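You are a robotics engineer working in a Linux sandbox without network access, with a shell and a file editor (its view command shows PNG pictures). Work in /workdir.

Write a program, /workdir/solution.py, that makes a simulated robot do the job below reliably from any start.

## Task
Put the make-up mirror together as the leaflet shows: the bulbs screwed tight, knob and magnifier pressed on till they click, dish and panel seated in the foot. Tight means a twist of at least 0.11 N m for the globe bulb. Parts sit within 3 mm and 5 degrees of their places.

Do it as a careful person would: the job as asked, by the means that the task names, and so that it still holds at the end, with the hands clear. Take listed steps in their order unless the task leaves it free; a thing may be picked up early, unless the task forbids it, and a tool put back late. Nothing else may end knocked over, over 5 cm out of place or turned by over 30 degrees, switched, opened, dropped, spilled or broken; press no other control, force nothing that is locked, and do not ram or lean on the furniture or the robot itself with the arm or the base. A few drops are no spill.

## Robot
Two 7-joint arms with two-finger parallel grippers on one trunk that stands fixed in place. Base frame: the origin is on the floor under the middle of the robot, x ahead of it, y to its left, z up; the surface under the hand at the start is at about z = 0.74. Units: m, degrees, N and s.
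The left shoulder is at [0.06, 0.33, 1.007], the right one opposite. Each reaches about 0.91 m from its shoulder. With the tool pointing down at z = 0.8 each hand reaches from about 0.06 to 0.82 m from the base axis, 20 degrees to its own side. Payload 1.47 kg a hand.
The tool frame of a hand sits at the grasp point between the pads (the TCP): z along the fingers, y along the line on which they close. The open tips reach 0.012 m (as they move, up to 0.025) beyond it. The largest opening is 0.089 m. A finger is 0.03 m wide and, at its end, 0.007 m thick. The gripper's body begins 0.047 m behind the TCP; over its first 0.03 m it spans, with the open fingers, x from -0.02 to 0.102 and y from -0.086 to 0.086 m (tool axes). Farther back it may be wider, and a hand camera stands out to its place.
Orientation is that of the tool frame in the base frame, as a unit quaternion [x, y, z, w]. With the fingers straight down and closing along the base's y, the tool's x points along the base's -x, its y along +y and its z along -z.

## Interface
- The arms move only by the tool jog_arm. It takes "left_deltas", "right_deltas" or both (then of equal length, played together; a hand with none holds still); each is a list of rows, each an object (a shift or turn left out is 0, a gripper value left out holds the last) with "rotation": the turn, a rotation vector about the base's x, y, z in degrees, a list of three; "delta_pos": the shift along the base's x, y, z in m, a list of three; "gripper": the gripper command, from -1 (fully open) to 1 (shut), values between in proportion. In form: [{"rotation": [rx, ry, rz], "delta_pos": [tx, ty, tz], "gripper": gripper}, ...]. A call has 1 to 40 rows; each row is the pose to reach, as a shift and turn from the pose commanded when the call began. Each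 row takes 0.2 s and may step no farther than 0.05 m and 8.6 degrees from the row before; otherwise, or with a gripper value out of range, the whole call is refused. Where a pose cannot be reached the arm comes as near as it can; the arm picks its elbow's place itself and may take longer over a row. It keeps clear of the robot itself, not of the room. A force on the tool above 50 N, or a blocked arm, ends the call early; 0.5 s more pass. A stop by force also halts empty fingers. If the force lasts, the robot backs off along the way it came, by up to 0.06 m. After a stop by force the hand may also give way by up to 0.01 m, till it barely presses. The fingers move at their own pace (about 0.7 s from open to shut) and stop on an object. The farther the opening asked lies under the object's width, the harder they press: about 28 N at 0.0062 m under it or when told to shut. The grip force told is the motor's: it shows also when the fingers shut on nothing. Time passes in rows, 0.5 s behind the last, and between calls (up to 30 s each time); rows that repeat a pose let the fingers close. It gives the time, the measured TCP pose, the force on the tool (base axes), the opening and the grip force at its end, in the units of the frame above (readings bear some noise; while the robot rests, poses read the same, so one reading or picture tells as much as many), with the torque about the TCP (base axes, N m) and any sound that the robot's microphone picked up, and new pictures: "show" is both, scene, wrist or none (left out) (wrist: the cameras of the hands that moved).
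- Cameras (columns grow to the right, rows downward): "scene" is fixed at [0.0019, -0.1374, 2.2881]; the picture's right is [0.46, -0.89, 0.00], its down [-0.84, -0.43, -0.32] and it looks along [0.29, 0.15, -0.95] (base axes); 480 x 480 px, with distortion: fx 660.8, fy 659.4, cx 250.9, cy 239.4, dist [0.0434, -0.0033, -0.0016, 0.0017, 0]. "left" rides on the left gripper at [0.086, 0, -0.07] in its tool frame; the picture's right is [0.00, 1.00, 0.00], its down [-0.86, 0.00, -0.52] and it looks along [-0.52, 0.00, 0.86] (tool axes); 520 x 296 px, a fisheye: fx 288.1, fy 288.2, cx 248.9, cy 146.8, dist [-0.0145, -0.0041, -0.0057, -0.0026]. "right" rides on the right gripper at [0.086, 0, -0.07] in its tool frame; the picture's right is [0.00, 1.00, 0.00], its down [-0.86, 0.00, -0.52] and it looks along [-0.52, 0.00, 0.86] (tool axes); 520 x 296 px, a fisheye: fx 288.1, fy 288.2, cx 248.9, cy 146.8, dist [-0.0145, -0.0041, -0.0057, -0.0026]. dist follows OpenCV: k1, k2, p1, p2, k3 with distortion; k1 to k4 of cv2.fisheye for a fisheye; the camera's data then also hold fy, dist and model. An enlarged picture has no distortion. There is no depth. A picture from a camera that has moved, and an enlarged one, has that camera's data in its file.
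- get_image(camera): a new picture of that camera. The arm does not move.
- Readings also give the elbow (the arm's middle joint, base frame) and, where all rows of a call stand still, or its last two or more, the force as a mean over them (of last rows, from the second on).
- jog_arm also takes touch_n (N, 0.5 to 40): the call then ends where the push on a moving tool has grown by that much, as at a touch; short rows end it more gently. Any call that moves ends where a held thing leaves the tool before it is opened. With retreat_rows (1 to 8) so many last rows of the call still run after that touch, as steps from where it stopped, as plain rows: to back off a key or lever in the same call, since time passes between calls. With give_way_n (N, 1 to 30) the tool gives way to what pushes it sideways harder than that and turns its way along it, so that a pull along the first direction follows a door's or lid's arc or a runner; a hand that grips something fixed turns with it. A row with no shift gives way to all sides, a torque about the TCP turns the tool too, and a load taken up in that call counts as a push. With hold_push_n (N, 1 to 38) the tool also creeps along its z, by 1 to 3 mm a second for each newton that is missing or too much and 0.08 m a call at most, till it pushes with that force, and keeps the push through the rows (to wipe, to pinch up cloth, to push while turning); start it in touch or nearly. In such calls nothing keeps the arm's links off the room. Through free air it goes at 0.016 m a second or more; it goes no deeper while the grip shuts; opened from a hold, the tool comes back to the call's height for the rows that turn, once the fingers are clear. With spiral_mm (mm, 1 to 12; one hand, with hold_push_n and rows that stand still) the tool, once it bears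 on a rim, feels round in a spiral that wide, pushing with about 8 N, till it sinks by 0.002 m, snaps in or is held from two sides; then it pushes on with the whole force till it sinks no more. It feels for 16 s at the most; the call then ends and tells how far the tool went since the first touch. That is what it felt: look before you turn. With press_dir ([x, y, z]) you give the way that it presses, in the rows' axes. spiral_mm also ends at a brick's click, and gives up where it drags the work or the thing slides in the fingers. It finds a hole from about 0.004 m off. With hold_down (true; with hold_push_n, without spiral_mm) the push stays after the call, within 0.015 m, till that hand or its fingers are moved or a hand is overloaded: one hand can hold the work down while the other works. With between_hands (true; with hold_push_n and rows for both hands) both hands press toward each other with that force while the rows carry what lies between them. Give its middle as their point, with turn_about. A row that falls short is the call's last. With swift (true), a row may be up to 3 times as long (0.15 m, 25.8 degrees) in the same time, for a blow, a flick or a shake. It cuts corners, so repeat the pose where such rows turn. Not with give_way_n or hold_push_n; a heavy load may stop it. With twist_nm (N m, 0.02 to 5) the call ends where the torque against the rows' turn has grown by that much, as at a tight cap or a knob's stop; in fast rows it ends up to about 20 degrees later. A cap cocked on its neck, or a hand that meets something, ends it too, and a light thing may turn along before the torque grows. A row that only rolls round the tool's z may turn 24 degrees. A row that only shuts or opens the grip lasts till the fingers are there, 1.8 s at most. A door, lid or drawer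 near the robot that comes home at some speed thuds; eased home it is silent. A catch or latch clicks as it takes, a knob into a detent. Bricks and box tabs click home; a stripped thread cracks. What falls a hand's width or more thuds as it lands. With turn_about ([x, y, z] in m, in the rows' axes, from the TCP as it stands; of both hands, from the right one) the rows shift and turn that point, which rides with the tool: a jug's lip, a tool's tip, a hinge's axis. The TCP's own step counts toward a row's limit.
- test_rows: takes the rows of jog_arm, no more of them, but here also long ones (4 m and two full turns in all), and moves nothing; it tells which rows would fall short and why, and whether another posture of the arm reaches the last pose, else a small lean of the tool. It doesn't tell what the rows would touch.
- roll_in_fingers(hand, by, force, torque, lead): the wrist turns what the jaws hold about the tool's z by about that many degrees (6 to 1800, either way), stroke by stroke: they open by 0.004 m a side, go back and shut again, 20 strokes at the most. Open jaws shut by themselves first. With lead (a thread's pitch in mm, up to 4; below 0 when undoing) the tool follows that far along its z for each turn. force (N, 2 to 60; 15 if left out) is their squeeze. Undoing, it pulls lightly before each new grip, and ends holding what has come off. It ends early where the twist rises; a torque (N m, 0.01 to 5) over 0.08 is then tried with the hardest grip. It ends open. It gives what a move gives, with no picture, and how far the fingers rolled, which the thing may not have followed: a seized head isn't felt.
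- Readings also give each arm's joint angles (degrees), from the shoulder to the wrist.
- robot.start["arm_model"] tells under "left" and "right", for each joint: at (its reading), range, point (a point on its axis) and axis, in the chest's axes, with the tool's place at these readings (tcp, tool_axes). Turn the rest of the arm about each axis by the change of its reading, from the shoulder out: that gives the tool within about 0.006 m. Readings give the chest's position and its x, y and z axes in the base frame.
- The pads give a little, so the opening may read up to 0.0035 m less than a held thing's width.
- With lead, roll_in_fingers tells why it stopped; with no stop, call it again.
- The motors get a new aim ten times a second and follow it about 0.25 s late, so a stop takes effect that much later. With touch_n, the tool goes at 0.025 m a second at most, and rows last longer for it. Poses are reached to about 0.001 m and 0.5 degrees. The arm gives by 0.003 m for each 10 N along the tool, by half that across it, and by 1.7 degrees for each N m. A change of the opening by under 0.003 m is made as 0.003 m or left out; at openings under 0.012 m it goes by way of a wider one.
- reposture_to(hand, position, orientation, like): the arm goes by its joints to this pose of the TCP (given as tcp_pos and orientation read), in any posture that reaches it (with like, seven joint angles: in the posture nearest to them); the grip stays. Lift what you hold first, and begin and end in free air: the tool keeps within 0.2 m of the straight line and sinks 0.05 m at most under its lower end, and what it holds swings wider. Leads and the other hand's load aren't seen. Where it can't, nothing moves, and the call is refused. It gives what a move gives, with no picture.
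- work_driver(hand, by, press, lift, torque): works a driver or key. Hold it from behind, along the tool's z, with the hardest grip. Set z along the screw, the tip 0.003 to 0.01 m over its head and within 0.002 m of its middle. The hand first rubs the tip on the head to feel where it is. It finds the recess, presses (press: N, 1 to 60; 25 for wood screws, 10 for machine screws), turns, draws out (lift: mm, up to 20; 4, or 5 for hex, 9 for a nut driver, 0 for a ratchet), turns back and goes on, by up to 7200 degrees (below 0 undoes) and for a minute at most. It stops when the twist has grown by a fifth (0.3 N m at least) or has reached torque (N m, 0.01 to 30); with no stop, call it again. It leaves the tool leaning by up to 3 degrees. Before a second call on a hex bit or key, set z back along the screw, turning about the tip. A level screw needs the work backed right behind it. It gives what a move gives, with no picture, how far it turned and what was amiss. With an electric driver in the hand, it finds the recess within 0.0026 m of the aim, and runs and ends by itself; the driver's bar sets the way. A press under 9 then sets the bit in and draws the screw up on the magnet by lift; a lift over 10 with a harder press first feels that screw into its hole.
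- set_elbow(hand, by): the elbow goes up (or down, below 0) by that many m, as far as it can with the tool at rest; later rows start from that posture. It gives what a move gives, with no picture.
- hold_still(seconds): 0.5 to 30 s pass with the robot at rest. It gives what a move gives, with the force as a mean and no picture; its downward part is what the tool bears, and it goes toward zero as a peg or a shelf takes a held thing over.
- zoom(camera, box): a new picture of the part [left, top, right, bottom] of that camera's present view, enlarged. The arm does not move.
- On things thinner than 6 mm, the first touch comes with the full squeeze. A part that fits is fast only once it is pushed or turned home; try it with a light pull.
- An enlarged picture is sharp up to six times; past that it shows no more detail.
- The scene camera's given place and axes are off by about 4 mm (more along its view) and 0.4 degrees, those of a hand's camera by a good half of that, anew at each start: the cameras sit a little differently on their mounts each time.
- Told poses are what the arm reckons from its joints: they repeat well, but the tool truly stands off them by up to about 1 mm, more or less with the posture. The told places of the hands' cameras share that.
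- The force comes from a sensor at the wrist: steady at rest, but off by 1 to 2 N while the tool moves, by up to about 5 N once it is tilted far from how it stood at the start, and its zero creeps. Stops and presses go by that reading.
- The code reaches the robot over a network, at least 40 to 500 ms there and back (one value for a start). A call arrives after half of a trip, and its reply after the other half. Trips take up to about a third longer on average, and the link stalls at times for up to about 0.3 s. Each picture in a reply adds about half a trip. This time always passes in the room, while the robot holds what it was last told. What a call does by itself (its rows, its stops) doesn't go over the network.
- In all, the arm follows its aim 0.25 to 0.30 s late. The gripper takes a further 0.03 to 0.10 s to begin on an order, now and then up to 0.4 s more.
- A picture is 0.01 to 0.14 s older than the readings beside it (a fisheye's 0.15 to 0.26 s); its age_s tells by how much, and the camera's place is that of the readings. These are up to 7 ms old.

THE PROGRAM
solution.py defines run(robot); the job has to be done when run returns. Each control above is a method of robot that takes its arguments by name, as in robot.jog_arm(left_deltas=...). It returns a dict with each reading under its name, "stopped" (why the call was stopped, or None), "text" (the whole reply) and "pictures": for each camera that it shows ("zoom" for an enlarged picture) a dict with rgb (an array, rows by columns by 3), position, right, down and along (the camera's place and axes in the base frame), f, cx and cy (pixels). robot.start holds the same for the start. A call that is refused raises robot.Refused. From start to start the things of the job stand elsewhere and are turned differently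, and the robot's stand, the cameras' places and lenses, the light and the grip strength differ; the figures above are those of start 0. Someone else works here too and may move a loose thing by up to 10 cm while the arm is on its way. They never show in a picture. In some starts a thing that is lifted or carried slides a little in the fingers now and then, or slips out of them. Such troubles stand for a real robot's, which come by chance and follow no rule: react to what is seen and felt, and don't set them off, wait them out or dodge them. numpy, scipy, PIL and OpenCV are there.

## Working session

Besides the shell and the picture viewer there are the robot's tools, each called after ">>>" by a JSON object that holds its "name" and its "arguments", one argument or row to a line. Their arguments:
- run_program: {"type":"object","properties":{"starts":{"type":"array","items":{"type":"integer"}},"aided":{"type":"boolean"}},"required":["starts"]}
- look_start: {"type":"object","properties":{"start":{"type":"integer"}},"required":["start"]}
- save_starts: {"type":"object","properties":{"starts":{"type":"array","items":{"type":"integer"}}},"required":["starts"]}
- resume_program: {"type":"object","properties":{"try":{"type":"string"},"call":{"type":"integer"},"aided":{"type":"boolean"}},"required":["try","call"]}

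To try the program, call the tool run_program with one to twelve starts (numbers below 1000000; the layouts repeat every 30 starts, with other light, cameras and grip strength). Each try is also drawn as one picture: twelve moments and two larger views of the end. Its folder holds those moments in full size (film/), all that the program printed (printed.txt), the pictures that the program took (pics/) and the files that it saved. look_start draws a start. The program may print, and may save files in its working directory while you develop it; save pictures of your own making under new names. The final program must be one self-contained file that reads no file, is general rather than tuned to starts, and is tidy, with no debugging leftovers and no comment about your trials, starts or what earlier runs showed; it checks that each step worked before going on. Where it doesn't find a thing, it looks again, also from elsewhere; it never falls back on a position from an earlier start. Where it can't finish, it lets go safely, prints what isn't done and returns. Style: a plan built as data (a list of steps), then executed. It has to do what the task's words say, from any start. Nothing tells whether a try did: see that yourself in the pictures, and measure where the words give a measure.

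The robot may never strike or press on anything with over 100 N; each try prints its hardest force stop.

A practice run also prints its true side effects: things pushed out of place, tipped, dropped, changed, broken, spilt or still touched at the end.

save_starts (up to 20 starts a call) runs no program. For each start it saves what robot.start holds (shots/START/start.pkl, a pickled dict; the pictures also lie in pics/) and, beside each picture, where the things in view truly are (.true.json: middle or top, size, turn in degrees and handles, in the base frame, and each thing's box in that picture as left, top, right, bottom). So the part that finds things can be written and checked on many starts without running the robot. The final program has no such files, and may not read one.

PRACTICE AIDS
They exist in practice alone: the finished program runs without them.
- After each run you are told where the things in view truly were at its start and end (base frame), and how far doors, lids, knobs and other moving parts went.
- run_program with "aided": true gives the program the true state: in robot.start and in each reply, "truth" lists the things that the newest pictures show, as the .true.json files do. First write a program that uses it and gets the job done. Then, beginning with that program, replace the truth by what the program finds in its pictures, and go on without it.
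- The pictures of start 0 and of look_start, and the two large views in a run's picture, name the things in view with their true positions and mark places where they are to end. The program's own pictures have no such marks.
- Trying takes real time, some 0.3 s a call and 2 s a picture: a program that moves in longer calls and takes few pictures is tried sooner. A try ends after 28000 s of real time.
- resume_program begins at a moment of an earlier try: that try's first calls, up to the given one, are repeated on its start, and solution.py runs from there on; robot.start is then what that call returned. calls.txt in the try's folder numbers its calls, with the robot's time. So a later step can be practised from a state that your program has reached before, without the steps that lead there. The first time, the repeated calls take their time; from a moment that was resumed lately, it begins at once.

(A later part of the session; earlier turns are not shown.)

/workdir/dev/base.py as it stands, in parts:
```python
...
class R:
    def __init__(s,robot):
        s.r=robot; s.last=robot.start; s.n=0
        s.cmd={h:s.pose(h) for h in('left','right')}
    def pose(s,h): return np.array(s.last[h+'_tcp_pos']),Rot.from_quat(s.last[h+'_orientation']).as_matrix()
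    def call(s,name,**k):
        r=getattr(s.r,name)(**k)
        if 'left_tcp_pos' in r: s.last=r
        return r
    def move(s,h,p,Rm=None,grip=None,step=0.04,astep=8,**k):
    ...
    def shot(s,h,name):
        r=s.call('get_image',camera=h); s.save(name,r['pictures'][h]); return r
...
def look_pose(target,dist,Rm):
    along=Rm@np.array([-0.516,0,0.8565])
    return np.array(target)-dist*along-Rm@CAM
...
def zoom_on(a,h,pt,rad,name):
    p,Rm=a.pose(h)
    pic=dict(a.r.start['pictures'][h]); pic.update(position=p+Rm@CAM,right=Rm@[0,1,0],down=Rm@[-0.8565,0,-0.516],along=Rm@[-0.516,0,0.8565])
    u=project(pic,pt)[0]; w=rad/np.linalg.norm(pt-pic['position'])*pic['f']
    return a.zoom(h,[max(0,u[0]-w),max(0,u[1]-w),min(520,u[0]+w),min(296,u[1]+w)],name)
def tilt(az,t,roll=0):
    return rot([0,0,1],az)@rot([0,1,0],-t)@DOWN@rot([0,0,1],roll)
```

```bash
cd /workdir; grep -v -E "chest|width|finger_force|torque" runs/004_start0/printed.txt | head -120; ls runs/004_start0
```

```text
MOVE right [ 0.4  -0.45  1.05] clock: 1.7
left_tcp_pos: [0.4362, 0.155, 1.0556]
left_orientation: [-0.001, 1.0, -0.001, 0.0]
left_wrist_force: [0.1, -0.1, 0.1]
left_joint angles: [40.2, -12.9, -13.6, 115.6, -3.0, 77.0, -152.2]
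left_elbow: [0.056, 0.3499, 1.3041]
right_tcp_pos: [0.4059, -0.4201, 1.0522]
right_orientation: [-0.017, 0.999, -0.041, 0.001]
right_wrist_force: [0.1, 3.6, 1.4]
right_joint angles: [-55.3, -31.2, 34.0, 126.9, 12.9, 77.9, 150.6]
right_elbow: [0.0192, -0.2191, 1.28]
right joints allow a turn about the tool's z of: [80.0, -350.0]
stops so far: 1, the hardest at 74 N
stopped in row 4 (right hand): the force on the tool passed its limit at 74 N (the readings are from after the stop); the commanded pose is now the measured one
MOVE left [0.39175518 0.12313297 0.94476665] clock: 16.4
left_tcp_pos: [0.3886, 0.1395, 0.9436]
left_orientation: [0.724, 0.679, 0.093, -0.075]
left_wrist_force: [0.2, 0.1, -0.1]
left_joint angles: [164.8, -112.9, -41.9, 122.2, -86.6, 155.7, -175.3]
left_elbow: [0.3439, 0.3709, 0.929]
left hand out of reach, approached as far as the arm can: row 4 (row 4: joint 7 at its end (1 is at the shoulder); short by 0.003 m and 6.0 degrees)
right_tcp_pos: [0.4057, -0.4193, 1.0516]
right_orientation: [-0.016, 0.999, -0.031, 0.0]
right_wrist_force: [-0.1, 5.2, 1.2]
right_joint angles: [-55.2, -30.7, 33.6, 126.6, 13.5, 78.4, 150.4]
right_elbow: [0.02, -0.221, 1.2809]
left joints allow a turn about the tool's z of: [0.0, -360.0]
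stops so far: 1, the hardest at 74 N
MOVE left [0.27584324 0.17036951 0.88799093] clock: 20.5
left_tcp_pos: [0.2899, 0.1794, 0.8963]
left_orientation: [0.023, 0.961, -0.167, 0.219]
left_wrist_force: [0.3, 0.5, 0.0]
left_joint angles: [78.5, -115.7, -66.5, 181.1, -86.3, 90.0, -107.6]
left_elbow: [0.0529, 0.6072, 0.8989]
left hand out of reach, approached as far as the arm can: row 14 (row 14: joint 2, 4 at its end (1 is at the shoulder); short by 0.012 m and 9.0 degrees)
right_tcp_pos: [0.4057, -0.4192, 1.0515]
right_orientation: [-0.016, 0.999, -0.031, 0.0]
right_wrist_force: [-0.4, 5.4, 1.8]
right_joint angles: [-55.2, -30.7, 33.6, 126.6, 13.5, 78.4, 150.4]
right_elbow: [0.0198, -0.222, 1.2811]
left joints allow a turn about the tool's z of: [60.0, -280.0]
stops so far: 1, the hardest at 74 N
MOVE left [0.20027923 0.4883211  0.93285348] clock: 22.1
left_tcp_pos: [0.2903, 0.1832, 0.8974]
left_orientation: [0.023, 0.961, -0.167, 0.218]
left_wrist_force: [-0.1, 0.2, -0.1]
left_joint angles: [77.2, -116.4, -66.2, 181.2, -85.4, 90.3, -108.9]
left_elbow: [0.0457, 0.6061, 0.8961]
left hand out of reach, approached as far as the arm can: row 1 (row 1: joint 2, 4 at its end (1 is at the shoulder); short by 0.033 m and 0.0 degrees)
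right_tcp_pos: [0.4057, -0.4192, 1.0515]
right_orientation: [-0.016, 0.999, -0.031, 0.0]
right_wrist_force: [-0.2, 5.4, 1.7]
right_joint angles: [-55.2, -30.7, 33.6, 126.6, 13.5, 78.4, 150.4]
right_elbow: [0.0201, -0.2209, 1.2811]
left joints allow a turn about the tool's z of: [60.0, -280.0]
stops so far: 1, the hardest at 74 N
MOVE left [0.38942722 0.424      1.02428332] clock: 24.8
left_tcp_pos: [0.4794, 0.1186, 0.9891]
left_orientation: [-0.185, 0.955, -0.045, -0.226]
left_wrist_force: [-0.3, -0.1, 0.3]
left_joint angles: [141.1, -71.0, -76.7, 90.9, -43.1, 106.0, -94.9]
left_elbow: [0.3042, 0.4619, 1.1141]
right_tcp_pos: [0.4055, -0.4192, 1.0515]
right_orientation: [-0.015, 0.999, -0.031, 0.0]
right_wrist_force: [-0.2, 5.7, 1.6]
right_joint angles: [-55.2, -30.8, 33.6, 126.7, 13.5, 78.3, 150.4]
right_elbow: [0.0201, -0.2209, 1.2811]
left joints allow a turn about the tool's z of: [90.0, -310.0]
stops so far: 1, the hardest at 74 N
MOVE left [0.33373653 0.5428654  0.98831823] clock: 28.1
left_tcp_pos: [0.4238, 0.238, 0.9528]
left_orientation: [0.428, 0.895, -0.123, 0.005]
left_wrist_force: [-0.1, -0.4, 0.2]
left_joint angles: [112.7, -96.9, -58.9, 127.8, -64.0, 109.3, -164.2]
left_elbow: [0.215, 0.5839, 0.9982]
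right_tcp_pos: [0.4055, -0.4192, 1.0515]
right_orientation: [-0.015, 0.999, -0.031, 0.0]
right_wrist_force: [-0.9, 5.6, 1.5]
right_joint angles: [-55.2, -30.8, 33.6, 126.7, 13.5, 78.4, 150.4]
right_elbow: [0.0201, -0.2209, 1.2811]
left joints allow a turn about the tool's z of: [10.0, -360.0]
stops so far: 1, the hardest at 74 N
Traceback (most recent call last):
  File "solution.py", line 66, in run
    zoom_on(a,'left',P+[-0.06,-0.07,0],0.07,f'peg{i}')
    ~~~~~~~^^^^^^^^^^^^^^^^^^^^^^^^^^^^^^^^^^^^^^^^^^^
  File "solution.py", line 49, in zoom_on
    return a.zoom(h,[max(0,u[0]-w),max(0,u[1]-w),min(520,u[0]+w),min(296,u[1]+w)],name)
           ~~~~~~^^^^^^^^^^^^^^^^^^^^^^^^^^^^^^^^^^^^^^^^^^^^^^^^^^^^^^^^^^^^^^^^^^^^^^
  File "solution.py", line 32, in zoom
    r=s.call('zoom',camera=h,box=[int(b) for b in box]); s.save(name,r['pictures']['zoom']); return r
  File "solution.py", line 12, in call
    r=getattr(s.r,name)(**k)
Refused: -30 is not a number from 0 to 296
calls.txt
film
film.png
foot0.pkl
foot0.png
foot1.pkl
foot1.png
foot2.pkl
foot2.png
foot3.pkl
foot3.png
foot4.pkl
foot4.png
foot5.pkl
foot5.png
panel0.pkl
panel0.png
panel1.pkl
panel1.png
panel2.pkl
panel2.png
peg0.pkl
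peg0.png
peg1.pkl
peg1.png
pics
printed.txt
shaft0.pkl
shaft0.png
shaft1.pkl
shaft1.png
shaft2.pkl
shaft2.png
shaft3.pkl
shaft3.png
shaft4.pkl
shaft4.png
shaft5.pkl
shaft5.png
slot0.pkl
slot0.png
slot1.pkl
slot1.png
slot2.pkl
slot2.png
slot3.pkl
slot3.png
slot4.pkl
slot4.png
slot5.pkl
slot5.png
solution.py
```

View /workdir/runs/004_start0/film.png

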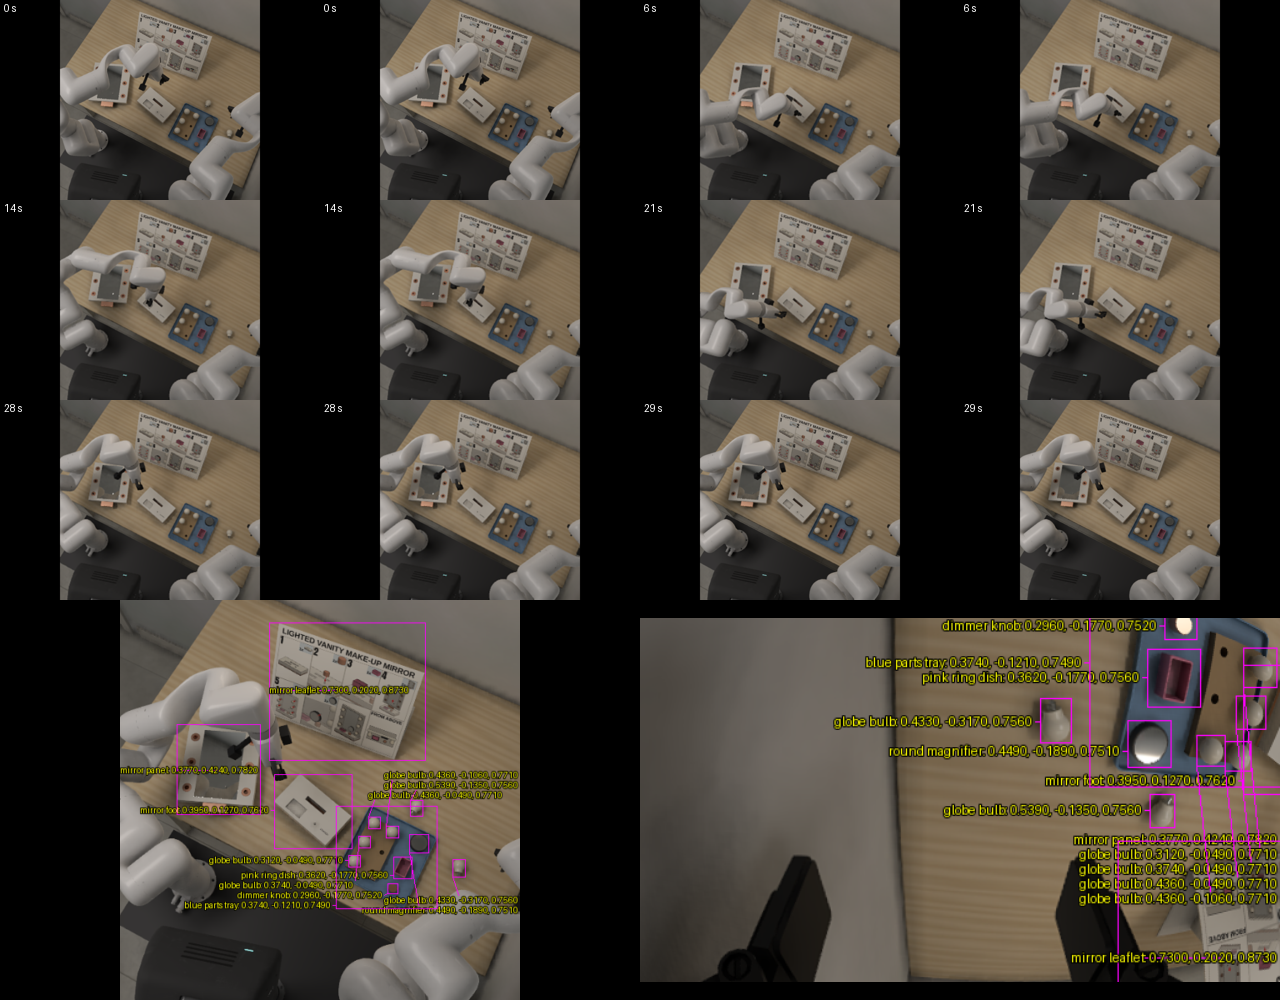

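```bash
cd /workdir; cat > dev/mont.py <<'E'
import cv2,numpy as np,sys,glob,os
def mont(files,out,cols=4,size=None,flip=False):
    ims=[]
    for f in files:
        im=cv2.imread(f) if isinstance(f,str) else f
        if im is None: continue
        if flip: im=im[::-1,::-1].copy()
        if size: im=cv2.resize(im,(size,int(size*im.shape[0]/im.shape[1])),interpolation=cv2.INTER_AREA)
        if isinstance(f,str): cv2.putText(im,os.path.basename(f)[:-4],(4,16),0,0.55,(0,255,255),1)
        ims.append(im)
    H=max(i.shape[0] for i in ims);W=max(i.shape[1] for i in ims)
    ims=[cv2.copyMakeBorder(i,0,H-i.shape[0],0,W-i.shape[1],0) for i in ims]
    while len(ims)%cols: ims.append(ims[0]*0)
    cv2.imwrite(out,np.vstack([np.hstack(ims[i:i+cols]) for i in range(0,len(ims),cols)]))
if __name__=='__main__':
    mont(sys.argv[3:],'/workdir/dev/m.png',int(sys.argv[1]),int(sys.argv[2]) or None)
E
cd runs/004_start0; python3 ../../dev/mont.py 4 0 foot0.png foot1.png foot2.png foot5.png shaft0.png shaft1.png shaft2.png shaft5.png slot0.png slot1.png slot2.png slot5.png
```

```text
(no output)
```

View /workdir/dev/m.png

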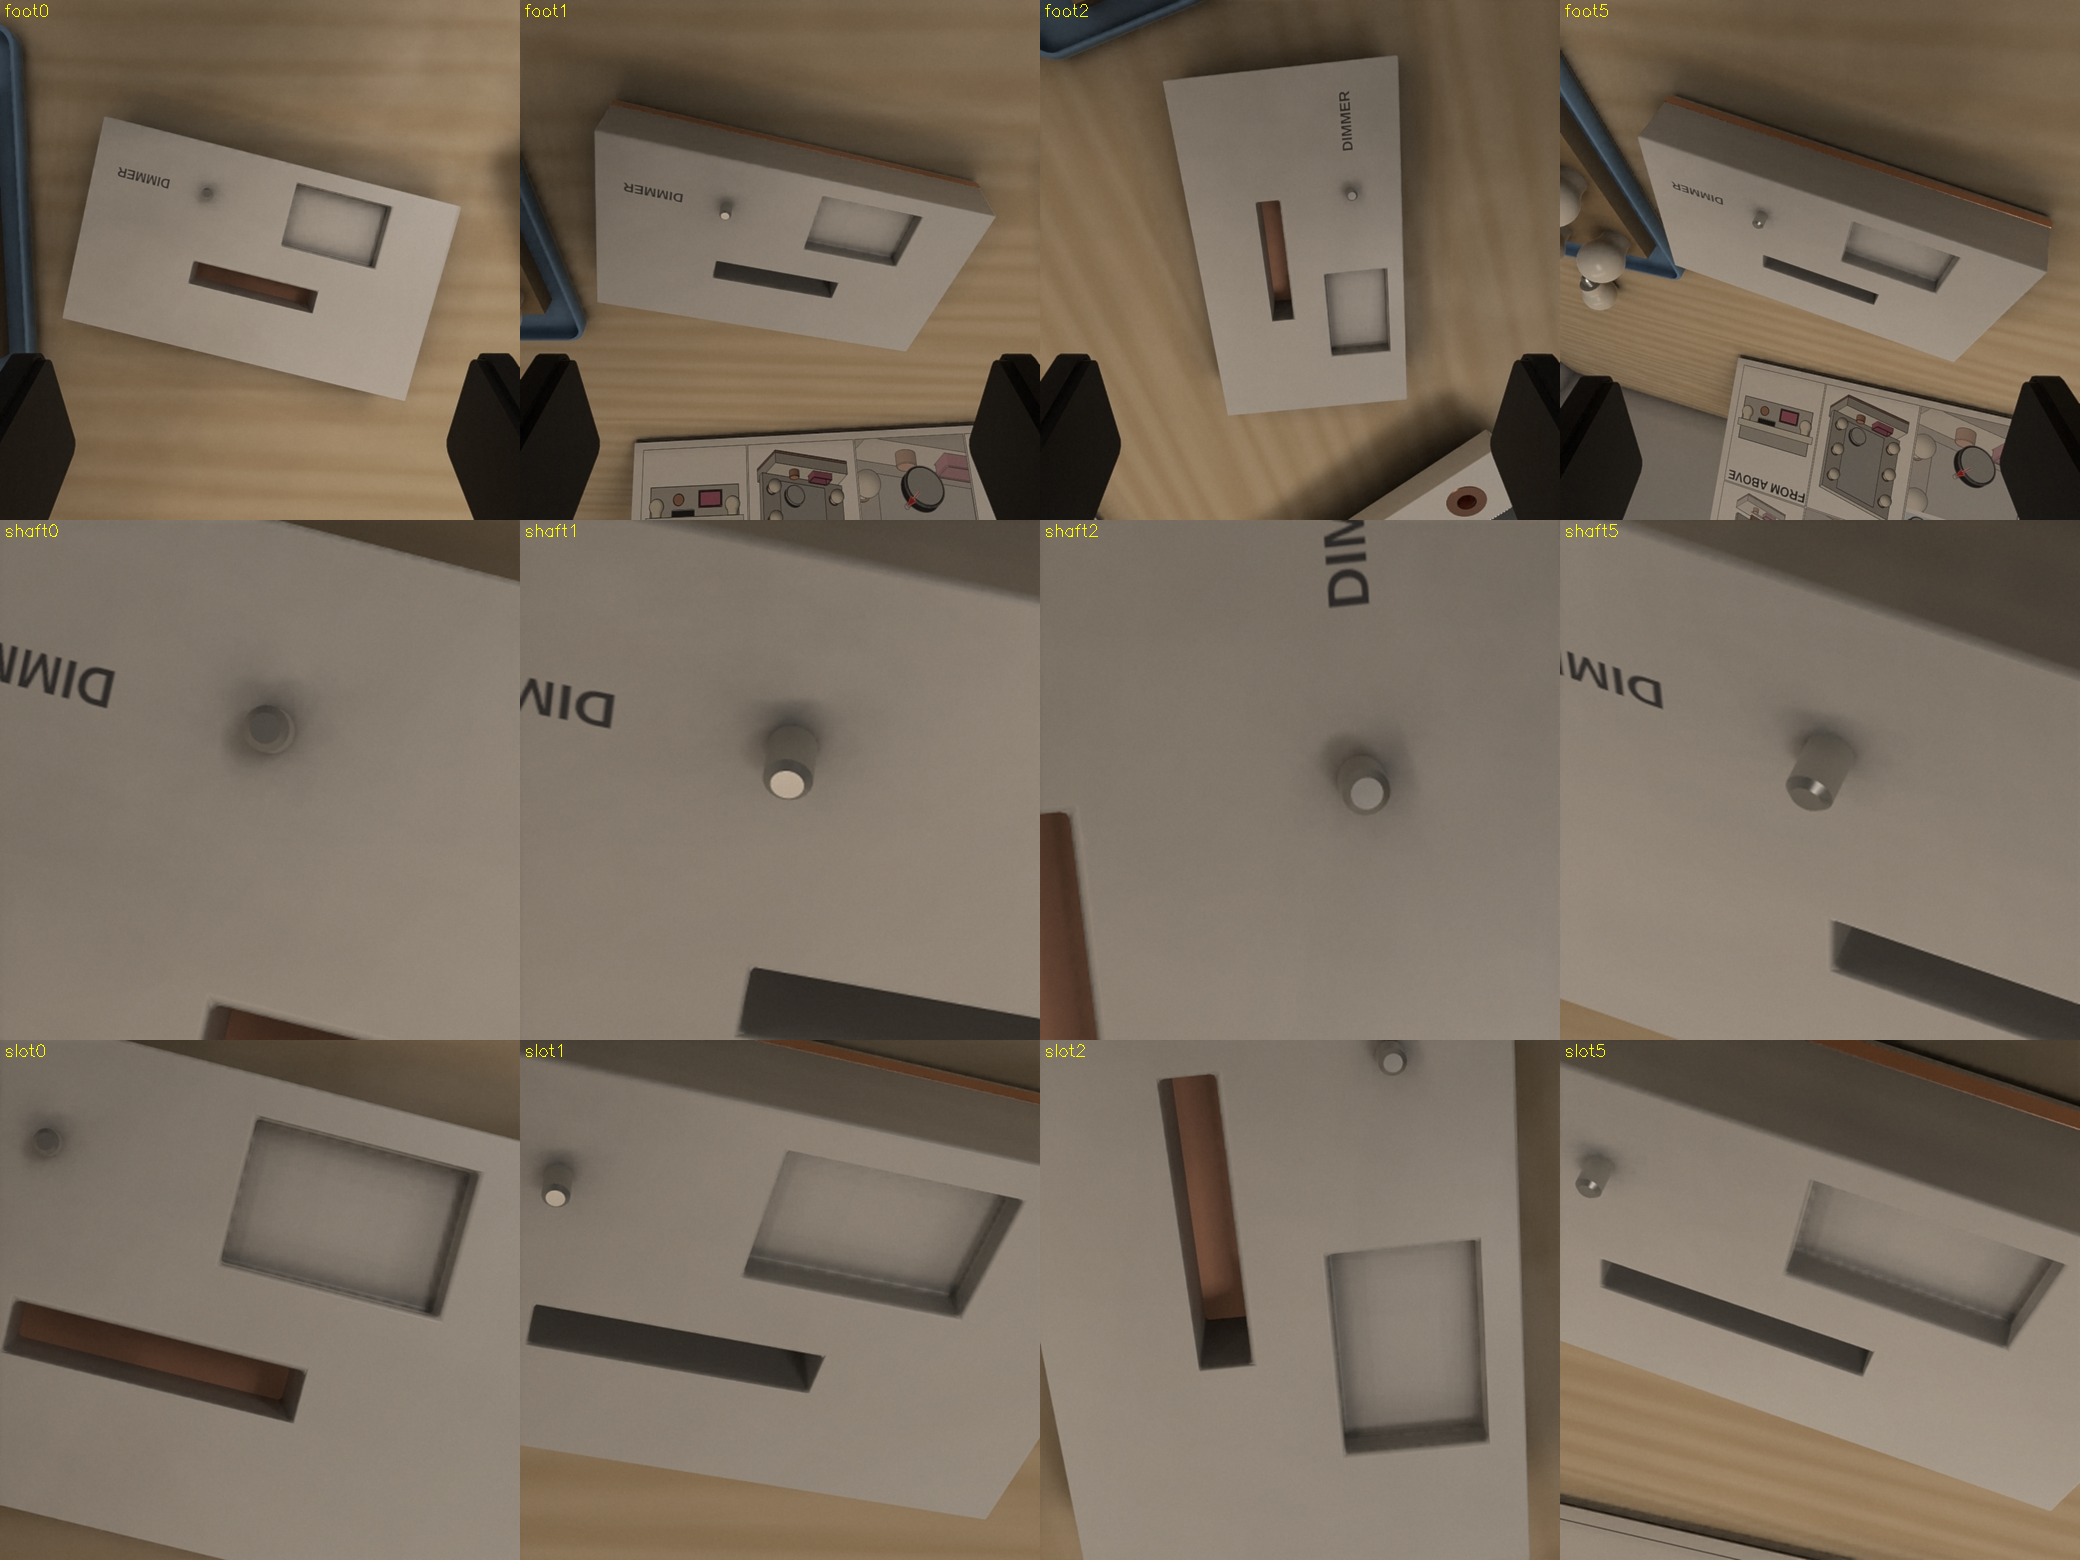

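```bash
cd /workdir; cat >> dev/kin.py <<'E'
def solve(a,h,p,Rm,near=None):
    K=a.K[h]; cur=np.radians(a.last[h+'_joint angles']) if near is None else near
    best=None
    az=np.arctan2(p[1]-K.pt[0][1],p[0]-K.pt[0][0])*K.ax[0][2]/abs(K.ax[0][2])
    seeds=[cur]+[np.array([az,-0.2,0,1.9,j5,1.3,j7]) for j5 in(0,-1.4,1.4) for j7 in(-2,0,2)]
    for sd in seeds:
        pref=sd.copy(); pref[2]=0
        q=K.ik(np.array(p,float),Rm,sd,pref,w=np.array([.05,.05,1,.05,.05,.05,.01]))
        if q is None: continue
        c=np.abs(q-cur).sum()*0.3+2*abs(q[2])-8*min(K.fk(q)[2][3][2],1.25)
        if best is None or c<best[0]: best=(c,q)
    return None if best is None else best[1]
def goto(a,h,p,Rm,q=None):
    if q is None: q=solve(a,h,p,Rm)
    if q is None: print('NO IK',h,p); return False
    t0=a.last['clock']
    try: r=a.call('reposture_to',hand=h,position=[float(x) for x in p],orientation=list(Rot.from_matrix(Rm).as_quat()),like=list(np.degrees(q)))
    except a.r.Refused as e: print('REFUSED',h,np.round(p,3),np.degrees(q).round(),e); return False
    print('goto',h,np.round(p,3),np.degrees(q).round(),r[h+'_joint angles'],'dt %.1f'%(r['clock']-t0),np.round(a.pose(h)[0]-p,4),r['stopped'])
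    a.cmd[h]=(np.array(p,float),Rm)
    return True
E
sed -i "s/        s.cmd={h:s.pose(h) for h in('left','right')}/        s.cmd={h:s.pose(h) for h in('left','right')}; s.K={h:Kin(robot.start,h) for h in s.cmd} if 'arm_model' in robot.start else None/" dev/base.py
cat dev/base.py dev/kin.py > solution.py; cat >> solution.py <<'E'
def run(robot):
    a=R(robot)
    F=np.array([0.395,0.127,0.775]); P=np.array([0.377,0.424,0.786])
    def z(*k):
        try: zoom_on(a,*k)
        except robot.Refused as e: print(k[-1],e)
    for i,(az,t) in enumerate([(180,-25),(180,10),(90,10),(-90,10),(-90,-25)]):
        Rm=tilt(az,t)
        if not goto(a,'left',look_pose(P,0.36,Rm),Rm): continue
        if i==0: print(a.last['text'])
        z('left',P,0.17,f'panel{i}')
        z('left',P+[-0.06,-0.07,0],0.07,f'peg{i}')
        z('left',P+[-0.11,-0.05,0],0.07,f'tab{i}')
        z('left',P+[0.05,-0.07,0],0.03,f'sock{i}')
    goto(a,'left',[0.4,0.4,1.05],tilt(90,0))
    for i,(az,t) in enumerate([(170,-25),(170,10),(90,0),(-90,-10)]):
        Rm=tilt(az,t)
        T=np.array([0.39,-0.17,0.76])
        if not goto(a,'right',look_pose(T,0.28,Rm),Rm): continue
        z('right',T,0.14,f'tray{i}')
        for n,p in dict(dish=[0.362,-0.177,0.756],knob=[0.296,-0.177,0.752],mag=[0.449,-0.189,0.751],b1=[0.539,-0.135,0.756],b2=[0.433,-0.317,0.756],b3=[0.436,-0.106,0.771],hole=[0.374,-0.106,0.76]).items():
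            z('right',np.array(p),0.035,f'{n}{i}')
    goto(a,'right',[0.4,-0.15,1.0],tilt(-90,0))
    Rm=tilt(-90,59)
    goto(a,'left',look_pose([0.4,-0.15,1.08],0.42,Rm),Rm)
    for yaw in (-90,180):
      goto(a,'right',[0.4,-0.15,1.0],tilt(yaw,0))
      for g in (-1,0.25,1):
        r=a.move('right',[0.4,-0.15,1.0],tilt(yaw,0),grip=g); r=a.call('hold_still',seconds=1); print(g,r['right_width'],r['right_finger_force'],r['right_tcp_pos'])
        z('left',np.array([0.4,-0.15,1.12]),0.2,f'grip{g}_{yaw}')
        z('left',np.array([0.4,-0.15,1.04]),0.09,f'gripz{g}_{yaw}')
        a.shot('right',f'own{g}_{yaw}')
        pickle.dump(a.pose('right'),open(f'grippose{g}_{yaw}.pkl','wb'))
E
```

```text
(no output)
```

>>> {"name": "run_program", "arguments": {
  "starts": [0]
}}

```text
start 0: the program ran to its end; ended at 72 s after 96 calls; force stops 0; side effects: none; picture: runs/005_start0/film.png
truly, at the start (base frame, m): mirror foot middle [0.395, 0.127, 0.762], turned -104.0 degrees; mirror panel middle [0.377, 0.424, 0.782], turned -68.0 degrees; pink ring dish middle [0.362, -0.177, 0.756], turned 0.0 degrees; globe bulb middle [0.312, -0.049, 0.771], turned 90.0 degrees; globe bulb middle [0.374, -0.049, 0.771], turned 90.0 degrees; globe bulb middle [0.436, -0.049, 0.771], turned 90.0 degrees; globe bulb middle [0.539, -0.135, 0.756], turned 175.0 degrees; globe bulb middle [0.433, -0.317, 0.756], turned -161.0 degrees; globe bulb middle [0.436, -0.106, 0.771], turned 90.0 degrees; dimmer knob middle [0.296, -0.177, 0.752], turned 90.0 degrees; round magnifier middle [0.449, -0.189, 0.751], turned -53.0 degrees; mirror leaflet middle [0.73, 0.202, 0.873], turned -85.0 degrees; blue parts tray middle [0.374, -0.121, 0.749], turned -90.0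 degrees; foam mirror rest middle [0.39, 0.43, 0.755], turned -68.0 degrees
truly, at the end (base frame, m): mirror foot middle [0.395, 0.127, 0.762], turned -104.0 degrees; mirror panel middle [0.377, 0.424, 0.782], turned -68.0 degrees; pink ring dish middle [0.362, -0.177, 0.756], turned 0.0 degrees; globe bulb middle [0.312, -0.049, 0.771], turned 90.0 degrees; globe bulb middle [0.374, -0.049, 0.771], turned 90.0 degrees; globe bulb middle [0.436, -0.049, 0.771], turned 90.0 degrees; globe bulb middle [0.539, -0.135, 0.756], turned 175.0 degrees; globe bulb middle [0.433, -0.317, 0.756], turned -161.0 degrees; globe bulb middle [0.436, -0.106, 0.771], turned 90.0 degrees; dimmer knob middle [0.296, -0.177, 0.752], turned 90.0 degrees; round magnifier middle [0.449, -0.189, 0.751], turned -53.0 degrees; blue parts tray middle [0.374, -0.121, 0.749], turned -90.0 degrees; mirror leaflet middle [0.73, 0.202, 0.873], turned -85.0 degrees
ngles: [-52.9, -30.0, 43.9, 120.7, 20.5, 82.4, 164.1]
right_elbow: [0.0202, -0.2168, 1.28]
chest position: [0.0, 0.0, 1.0069]
chest axes: [[1.0, 0.0, 0.0], [0.0, 1.0, 0.0], [0.0, 0.0, 1.0]]
goto left [0.517 0.424 1.003] [-11.   6.   0. 102.  -2.  82. -10.] [-12.7, 6.1, 2.1, 102.0, -2.2, 81.7, -9.8] dt 2.9 [ 0.0001 -0.0001  0.0002] None
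goto left [0.377 0.284 1.003] [ 15. -29.   0. 138. -10.  74. -72.] [14.7, -28.8, 0.2, 137.9, -9.9, 73.8, -72.0] dt 3.0 [-0.0001 -0.0005 -0.0004] None
goto left [0.377 0.564 1.003] [-41. -11.  -0. 121.   8.  76.  47.] [-37.4, -10.8, -3.2, 121.5, 7.3, 75.7, 47.5] dt 4.1 [-0.0003  0.0008  0.0006] None
goto left [0.377 0.414 1.044] [  2. -32.   0. 136. -26.  78.  98.] [1.7, -31.7, 0.7, 136.5, -25.4, 77.5, 98.6] dt 2.9 [-0.0001 -0.0001 -0.0008] None
goto left [0.4  0.4  1.05] [ -12.  -26.    0.  128.    0.   78. -102.] [-10.0, -25.8, -1.4, 128.0, -0.5, 77.8, -101.3] dt 5.7 [-0.0001  0.0004  0.0002] None
goto right [ 0.372 -0.167  0.939] [ 35. -34.   1. 159. -27.  41.  64.] [28.2, -33.9, 5.0, 156.9, -23.6, 42.3, 68.4] dt 2.8 [ 0.0097 -0.0151  0.0093] stopped (right hand): the arm was blocked (forearm on something outside); the commanded pose is now the measured one
goto right [ 0.476 -0.185  0.917] [ 17.   4.  -0. 119.   5.  66.  25.] [18.3, 4.4, -1.3, 118.9, 5.0, 65.8, 24.7] dt 3.6 [ 0.0005 -0.0002 -0.0004] None
goto right [ 0.39  -0.228  0.93 ] [ 17. -22.  -0. 145.  -0.  57. 107.] [17.0, -21.9, -0.1, 145.0, 0.2, 56.8, 106.9] dt 4.4 [ 0.     -0.0004  0.0001] None
goto right [ 0.39  -0.142  0.937] [ 25. -18.  -0. 142.  11.  53. -71.] [25.9, -18.6, -0.6, 142.3, 11.2, 52.4, -71.5] dt 6.2 [-0.0005 -0.      0.0003] None
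goto right [ 0.4  -0.15  1.  ] [ 28. -18.   0. 129.   0.  68. -62.] [27.8, -17.6, 0.0, 129.5, -0.1, 68.0, -62.2] dt 3.0 [ 0.0002 -0.0002  0.    ] None
goto left [0.4   0.166 1.117] [ -7. -26.  -0. 133.  58.  87.  71.] [-6.6, -25.7, -0.5, 133.1, 58.2, 86.8, 71.4] dt 4.3 [ 0.0006 -0.0001  0.0004] None
goto right [ 0.4  -0.15  1.  ] [ 28. -18.   0. 129.   0.  68. -62.] [27.8, -17.5, 0.1, 129.3, -0.1, 68.1, -62.2] dt 0.8 [0.0003 0.     0.0004] None
-1 0.0888 0.1 [0.4003, -0.15, 1.0004]
0.25 0.0328 0.0 [0.4003, -0.15, 1.0004]
1 0.0 23.0 [0.4003, -0.15, 1.0004]
goto right [ 0.4  -0.15  1.  ] [ 28. -18.   0. 129.   0.  68.  28.] [25.5, -17.4, 2.2, 129.2, 0.6, 68.4, 27.3] dt 3.4 [-0.0001  0.0002  0.0003] None
-1 0.0888 0.1 [0.3999, -0.1497, 1.0003]
0.25 0.0336 0.1 [0.3999, -0.1497, 1.0003]
1 0.0 23.3 [0.3999, -0.1497, 1.0003]
```

```bash
cd /workdir; head -30 runs/005_start0/printed.txt; cat > dev/t1.py <<'E'
exec(open('dev/base.py').read());exec(open('dev/kin.py').read())
np.set_printoptions(precision=4,suppress=True,linewidth=160)
d=pickle.load(open('shots/0/start.pkl','rb'))
K={h:Kin(d,h) for h in('left','right')}
print(K['right'].fk(np.radians([28.2, -33.9, 5.0, 156.9, -23.6, 42.3, 68.4])))
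E
python3 dev/t1.py; cd runs/005_start0;  python3 ../../dev/mont.py 4 0 grip-1_-90.png grip0.25_-90.png grip1_-90.png grip-1_180.png  gripz-1_-90.png gripz0.25_-90.png gripz1_-90.png gripz0.25_180.png own-1_180.png own0.25_180.png own1_180.png grip0.25_180.png
```

```text
goto left [0.367 0.424 1.044] [-23. -52.   0. 153.  11.  56. -27.] [-22.3, -51.9, -0.3, 153.0, 10.9, 56.1, -26.7] dt 3.3 [-0.0001 -0.0001  0.    ] None
clock: 3.3
left_tcp_pos: [0.3666, 0.4239, 1.0442]
left_orientation: [0.976, 0.001, 0.216, 0.0]
left_wrist_force: [0.2, 0.1, -0.4]
left_torque: [-0.04, 0.01, 0.01]
left_width: 0.0888
left_finger_force: 0.2
left_joint angles: [-22.3, -51.9, -0.3, 153.0, 10.9, 56.1, -26.7]
left_elbow: [-0.1231, 0.2551, 1.2289]
right_tcp_pos: [0.4366, -0.3081, 1.0593]
right_orientation: [0.0, 1.0, 0.0, 0.0]
right_wrist_force: [0.1, 0.0, -0.1]
right_torque: [0.0, 0.01, 0.0]
right_width: 0.0888
right_finger_force: 0.0
right_joint angles: [-52.9, -30.0, 43.9, 120.7, 20.5, 82.4, 164.1]
right_elbow: [0.0202, -0.2168, 1.28]
chest position: [0.0, 0.0, 1.0069]
chest axes: [[1.0, 0.0, 0.0], [0.0, 1.0, 0.0], [0.0, 0.0, 1.0]]
goto left [0.517 0.424 1.003] [-11.   6.   0. 102.  -2.  82. -10.] [-12.7, 6.1, 2.1, 102.0, -2.2, 81.7, -9.8] dt 2.9 [ 0.0001 -0.0001  0.0002] None
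goto left [0.377 0.284 1.003] [ 15. -29.   0. 138. -10.  74. -72.] [14.7, -28.8, 0.2, 137.9, -9.9, 73.8, -72.0] dt 3.0 [-0.0001 -0.0005 -0.0004] None
goto left [0.377 0.564 1.003] [-41. -11.  -0. 121.   8.  76.  47.] [-37.4, -10.8, -3.2, 121.5, 7.3, 75.7, 47.5] dt 4.1 [-0.0003  0.0008  0.0006] None
goto left [0.377 0.414 1.044] [  2. -32.   0. 136. -26.  78.  98.] [1.7, -31.7, 0.7, 136.5, -25.4, 77.5, 98.6] dt 2.9 [-0.0001 -0.0001 -0.0008] None
goto left [0.4  0.4  1.05] [ -12.  -26.    0.  128.    0.   78. -102.] [-10.0, -25.8, -1.4, 128.0, -0.5, 77.8, -101.3] dt 5.7 [-0.0001  0.0004  0.0002] None
goto right [ 0.372 -0.167  0.939] [ 35. -34.   1. 159. -27.  41.  64.] [28.2, -33.9, 5.0, 156.9, -23.6, 42.3, 68.4] dt 2.8 [ 0.0097 -0.0151  0.0093] stopped (right hand): the arm was blocked (forearm on something outside); the commanded pose is now the measured one
goto right [ 0.476 -0.185  0.917] [ 17.   4.  -0. 119.   5.  66.  25.] [18.3, 4.4, -1.3, 118.9, 5.0, 65.8, 24.7] dt 3.6 [ 0.0005 -0.0002 -0.0004] None
goto right [ 0.39  -0.228  0.93 ] [ 17. -22.  -0. 145.  -0.  57. 107.] [17.0, -21.9, -0.1, 145.0, 0.2, 56.8, 106.9] dt 4.4 [ 0.     -0.0004  0.0001] None
goto right [ 0.39  -0.142  0.937] [ 25. -18.  -0. 142.  11.  53. -71.] [25.9, -18.6, -0.6, 142.3, 11.2, 52.4, -71.5] dt 6.2 [-0.0005 -0.      0.0003] None
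goto right [ 0.4  -0.15  1.  ] [ 28. -18.   0. 129.   0.  68. -62.] [27.8, -17.6, 0.0, 129.5, -0.1, 68.0, -62.2] dt 3.0 [ 0.0002 -0.0002  0.    ] None
(array([ 0.3814, -0.182 ,  0.9476]), array([[ 0.8493, -0.3364,  0.4068],
       [-0.3182, -0.9412, -0.1138],
       [ 0.4211, -0.0328, -0.9064]]), array([[ 0.06  , -0.33  ,  1.0069],
       [ 0.06  , -0.33  ,  1.0069],
       [-0.084 , -0.4073,  1.2501],
       [-0.0479, -0.3827,  1.2793],
       [ 0.2334, -0.2114,  1.1573],
       [ 0.2334, -0.2114,  1.1573],
       [ 0.3205, -0.165 ,  1.0834]]), array([[ 0.    ,  0.    ,  1.    ],
       [-0.4727,  0.8812,  0.    ],
       [-0.4915, -0.2636,  0.83  ],
       [-0.5346,  0.8437, -0.0485],
       [ 0.7217,  0.426 , -0.5456],
       [-0.6659,  0.6423, -0.3795],
       [ 0.4068, -0.1138, -0.9064]]))
```

View /workdir/dev/m.png

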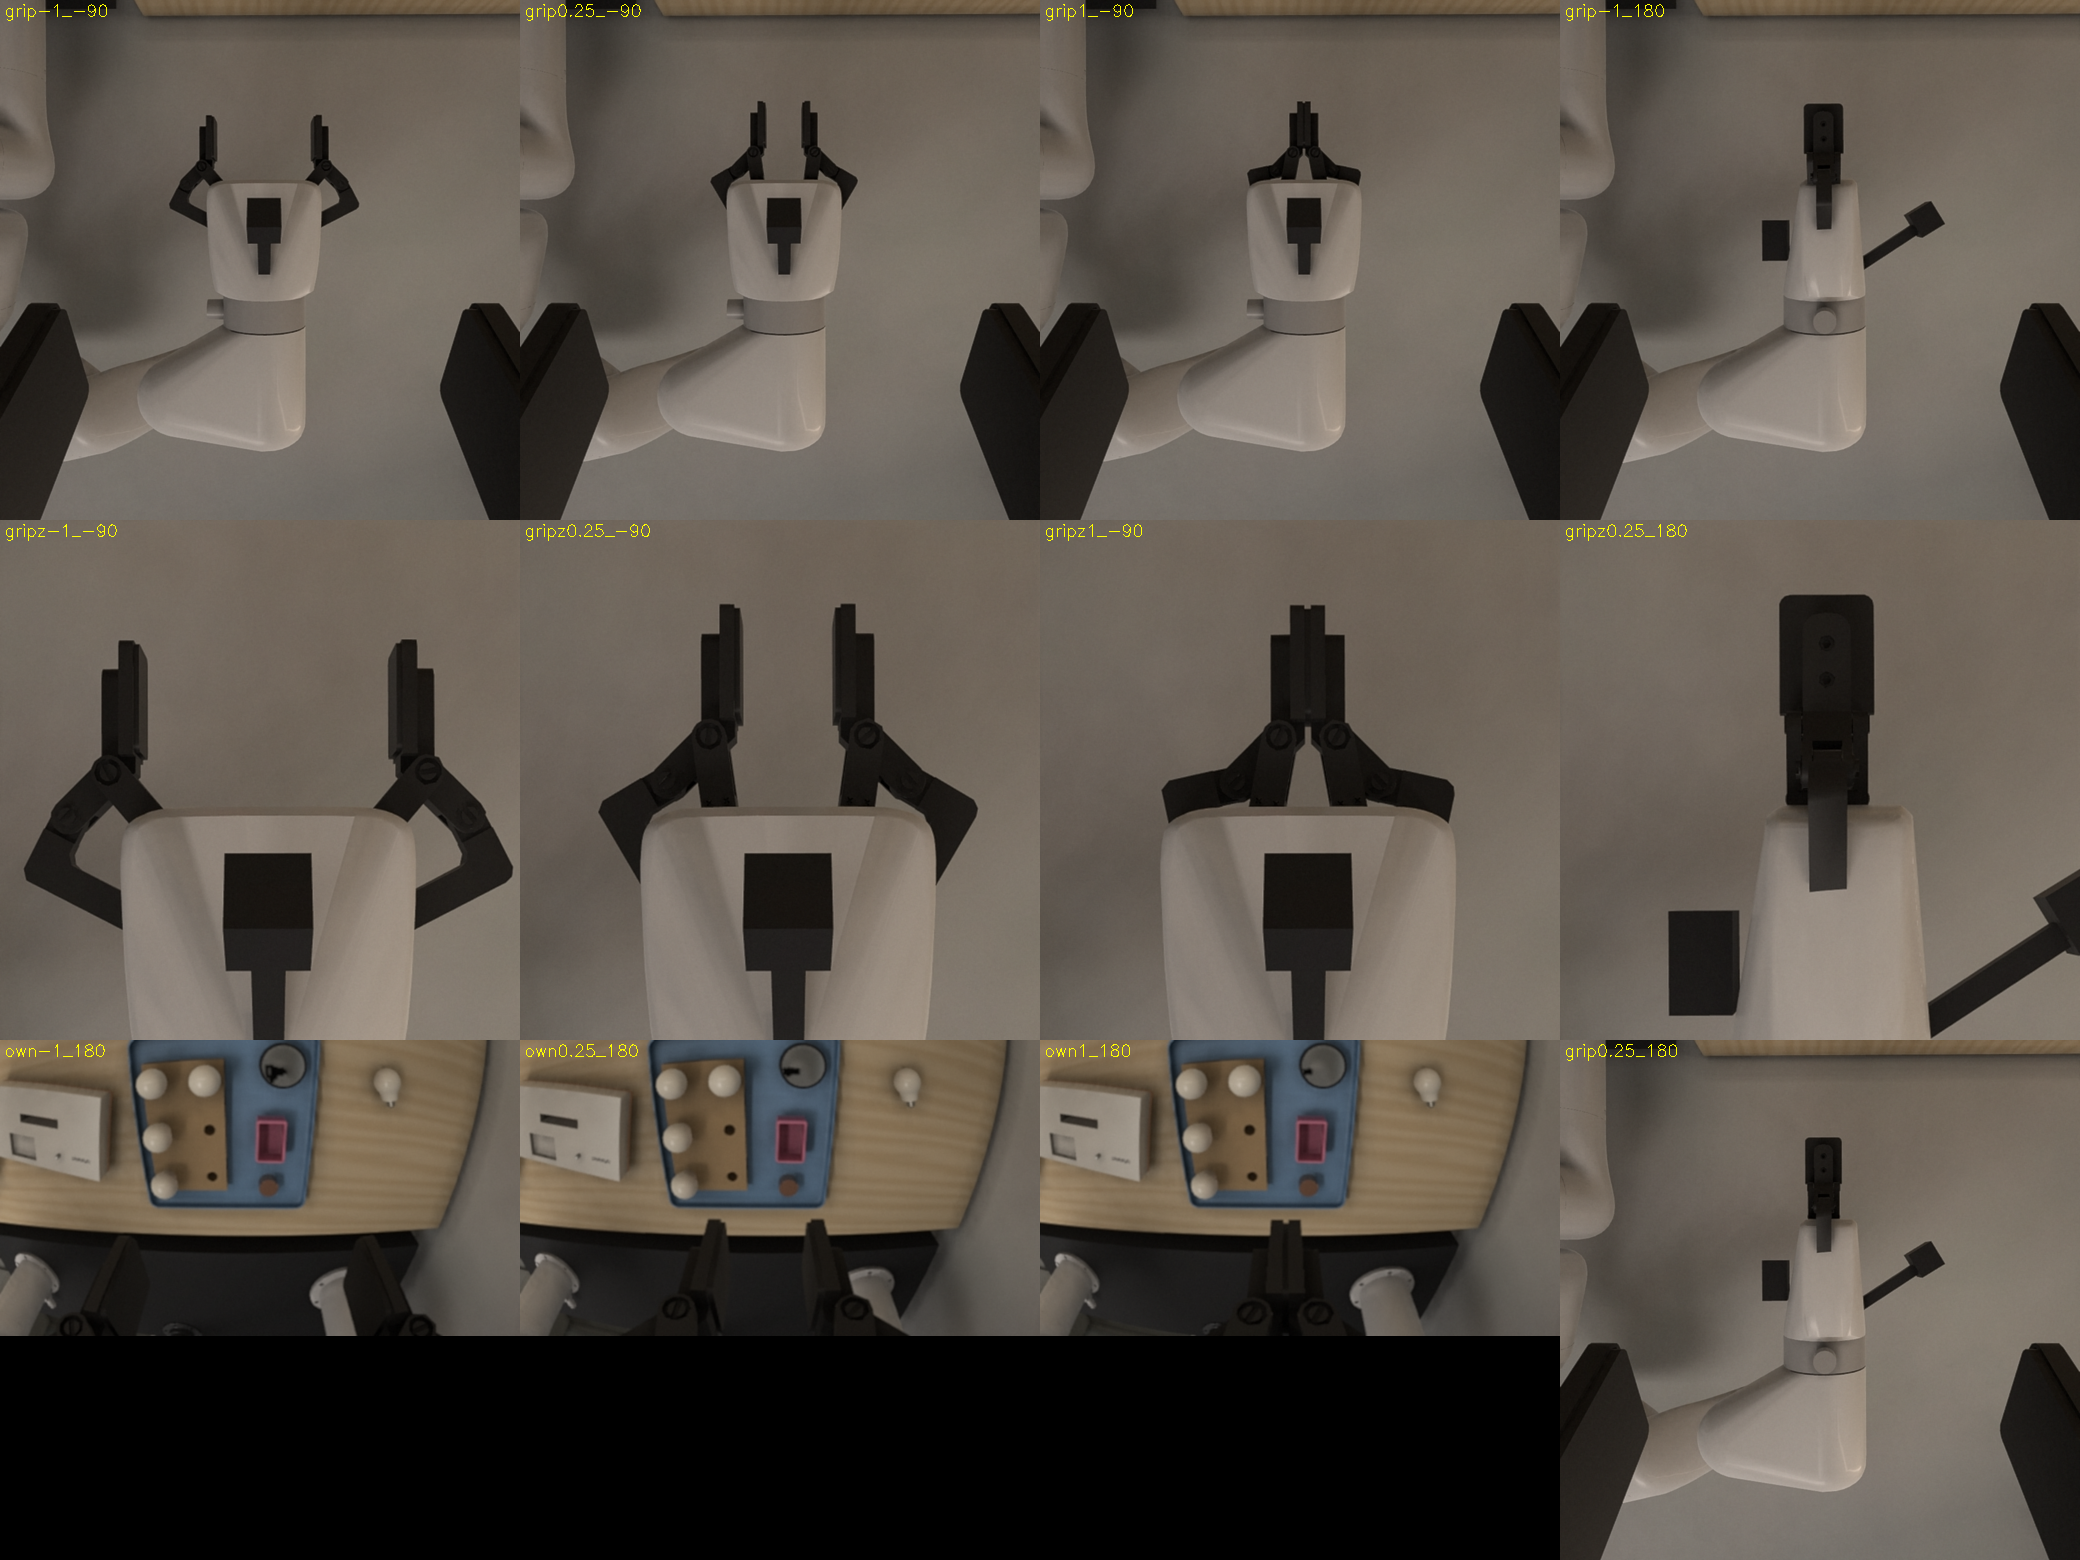

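View /workdir/runs/005_start0/film.png

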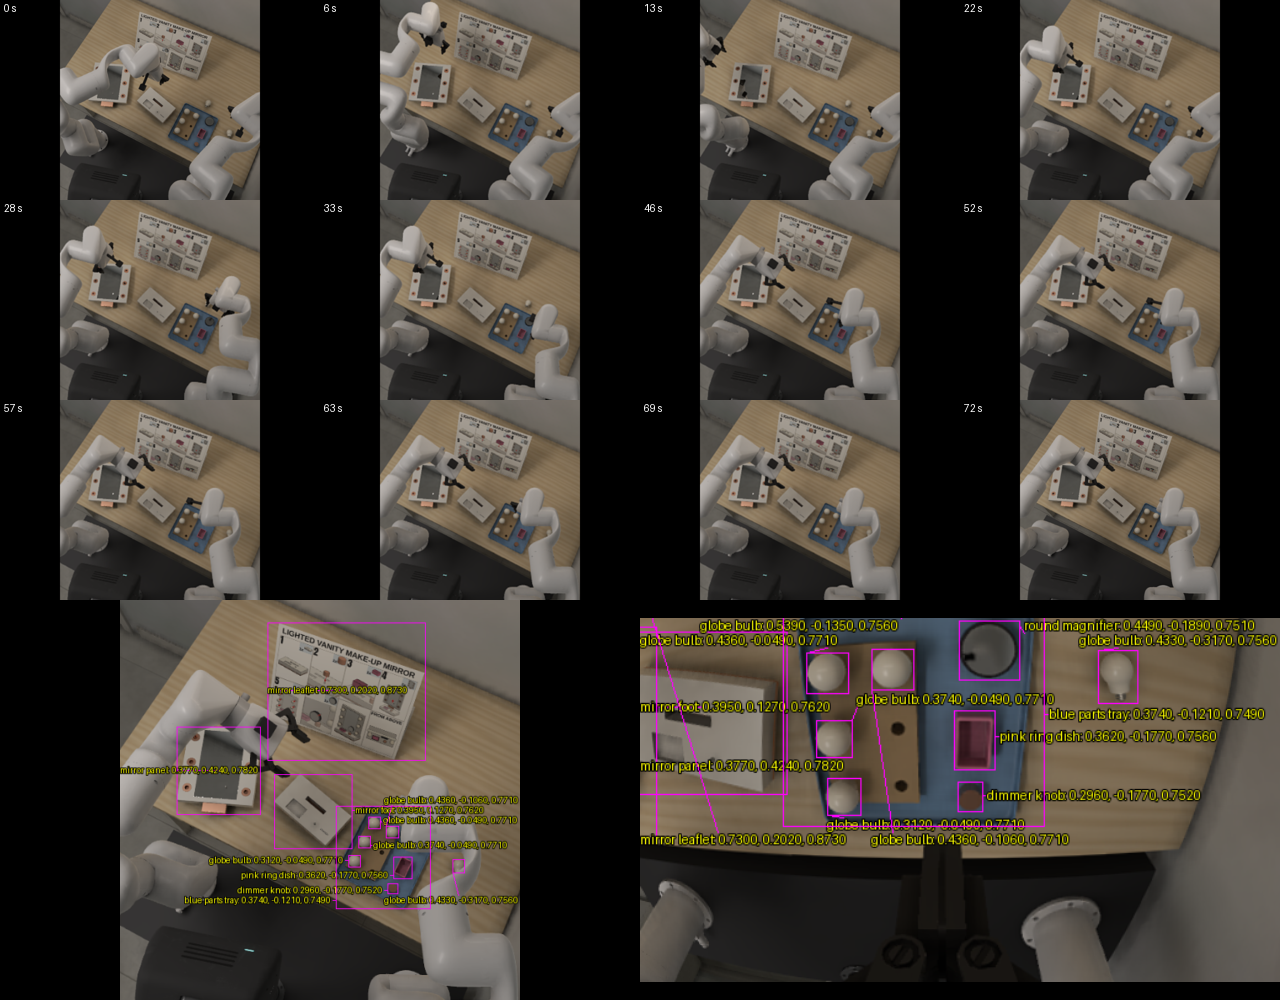

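```bash
cd /workdir/runs/005_start0;  python3 ../../dev/mont.py 4 0 panel0.png panel1.png panel2.png panel4.png peg0.png peg1.png peg2.png peg3.png tab3.png sock0.png sock1.png sock2.png; cp ../../dev/m.png ../../dev/m2.png; python3 ../../dev/mont.py 5 410 tray1.png dish1.png knob1.png mag1.png b11.png tray2.png dish2.png knob2.png mag2.png b12.png b21.png b22.png b31.png b32.png hole1.png b23.png b13.png b33.png mag3.png hole2.png
```

```text
(no output)
```

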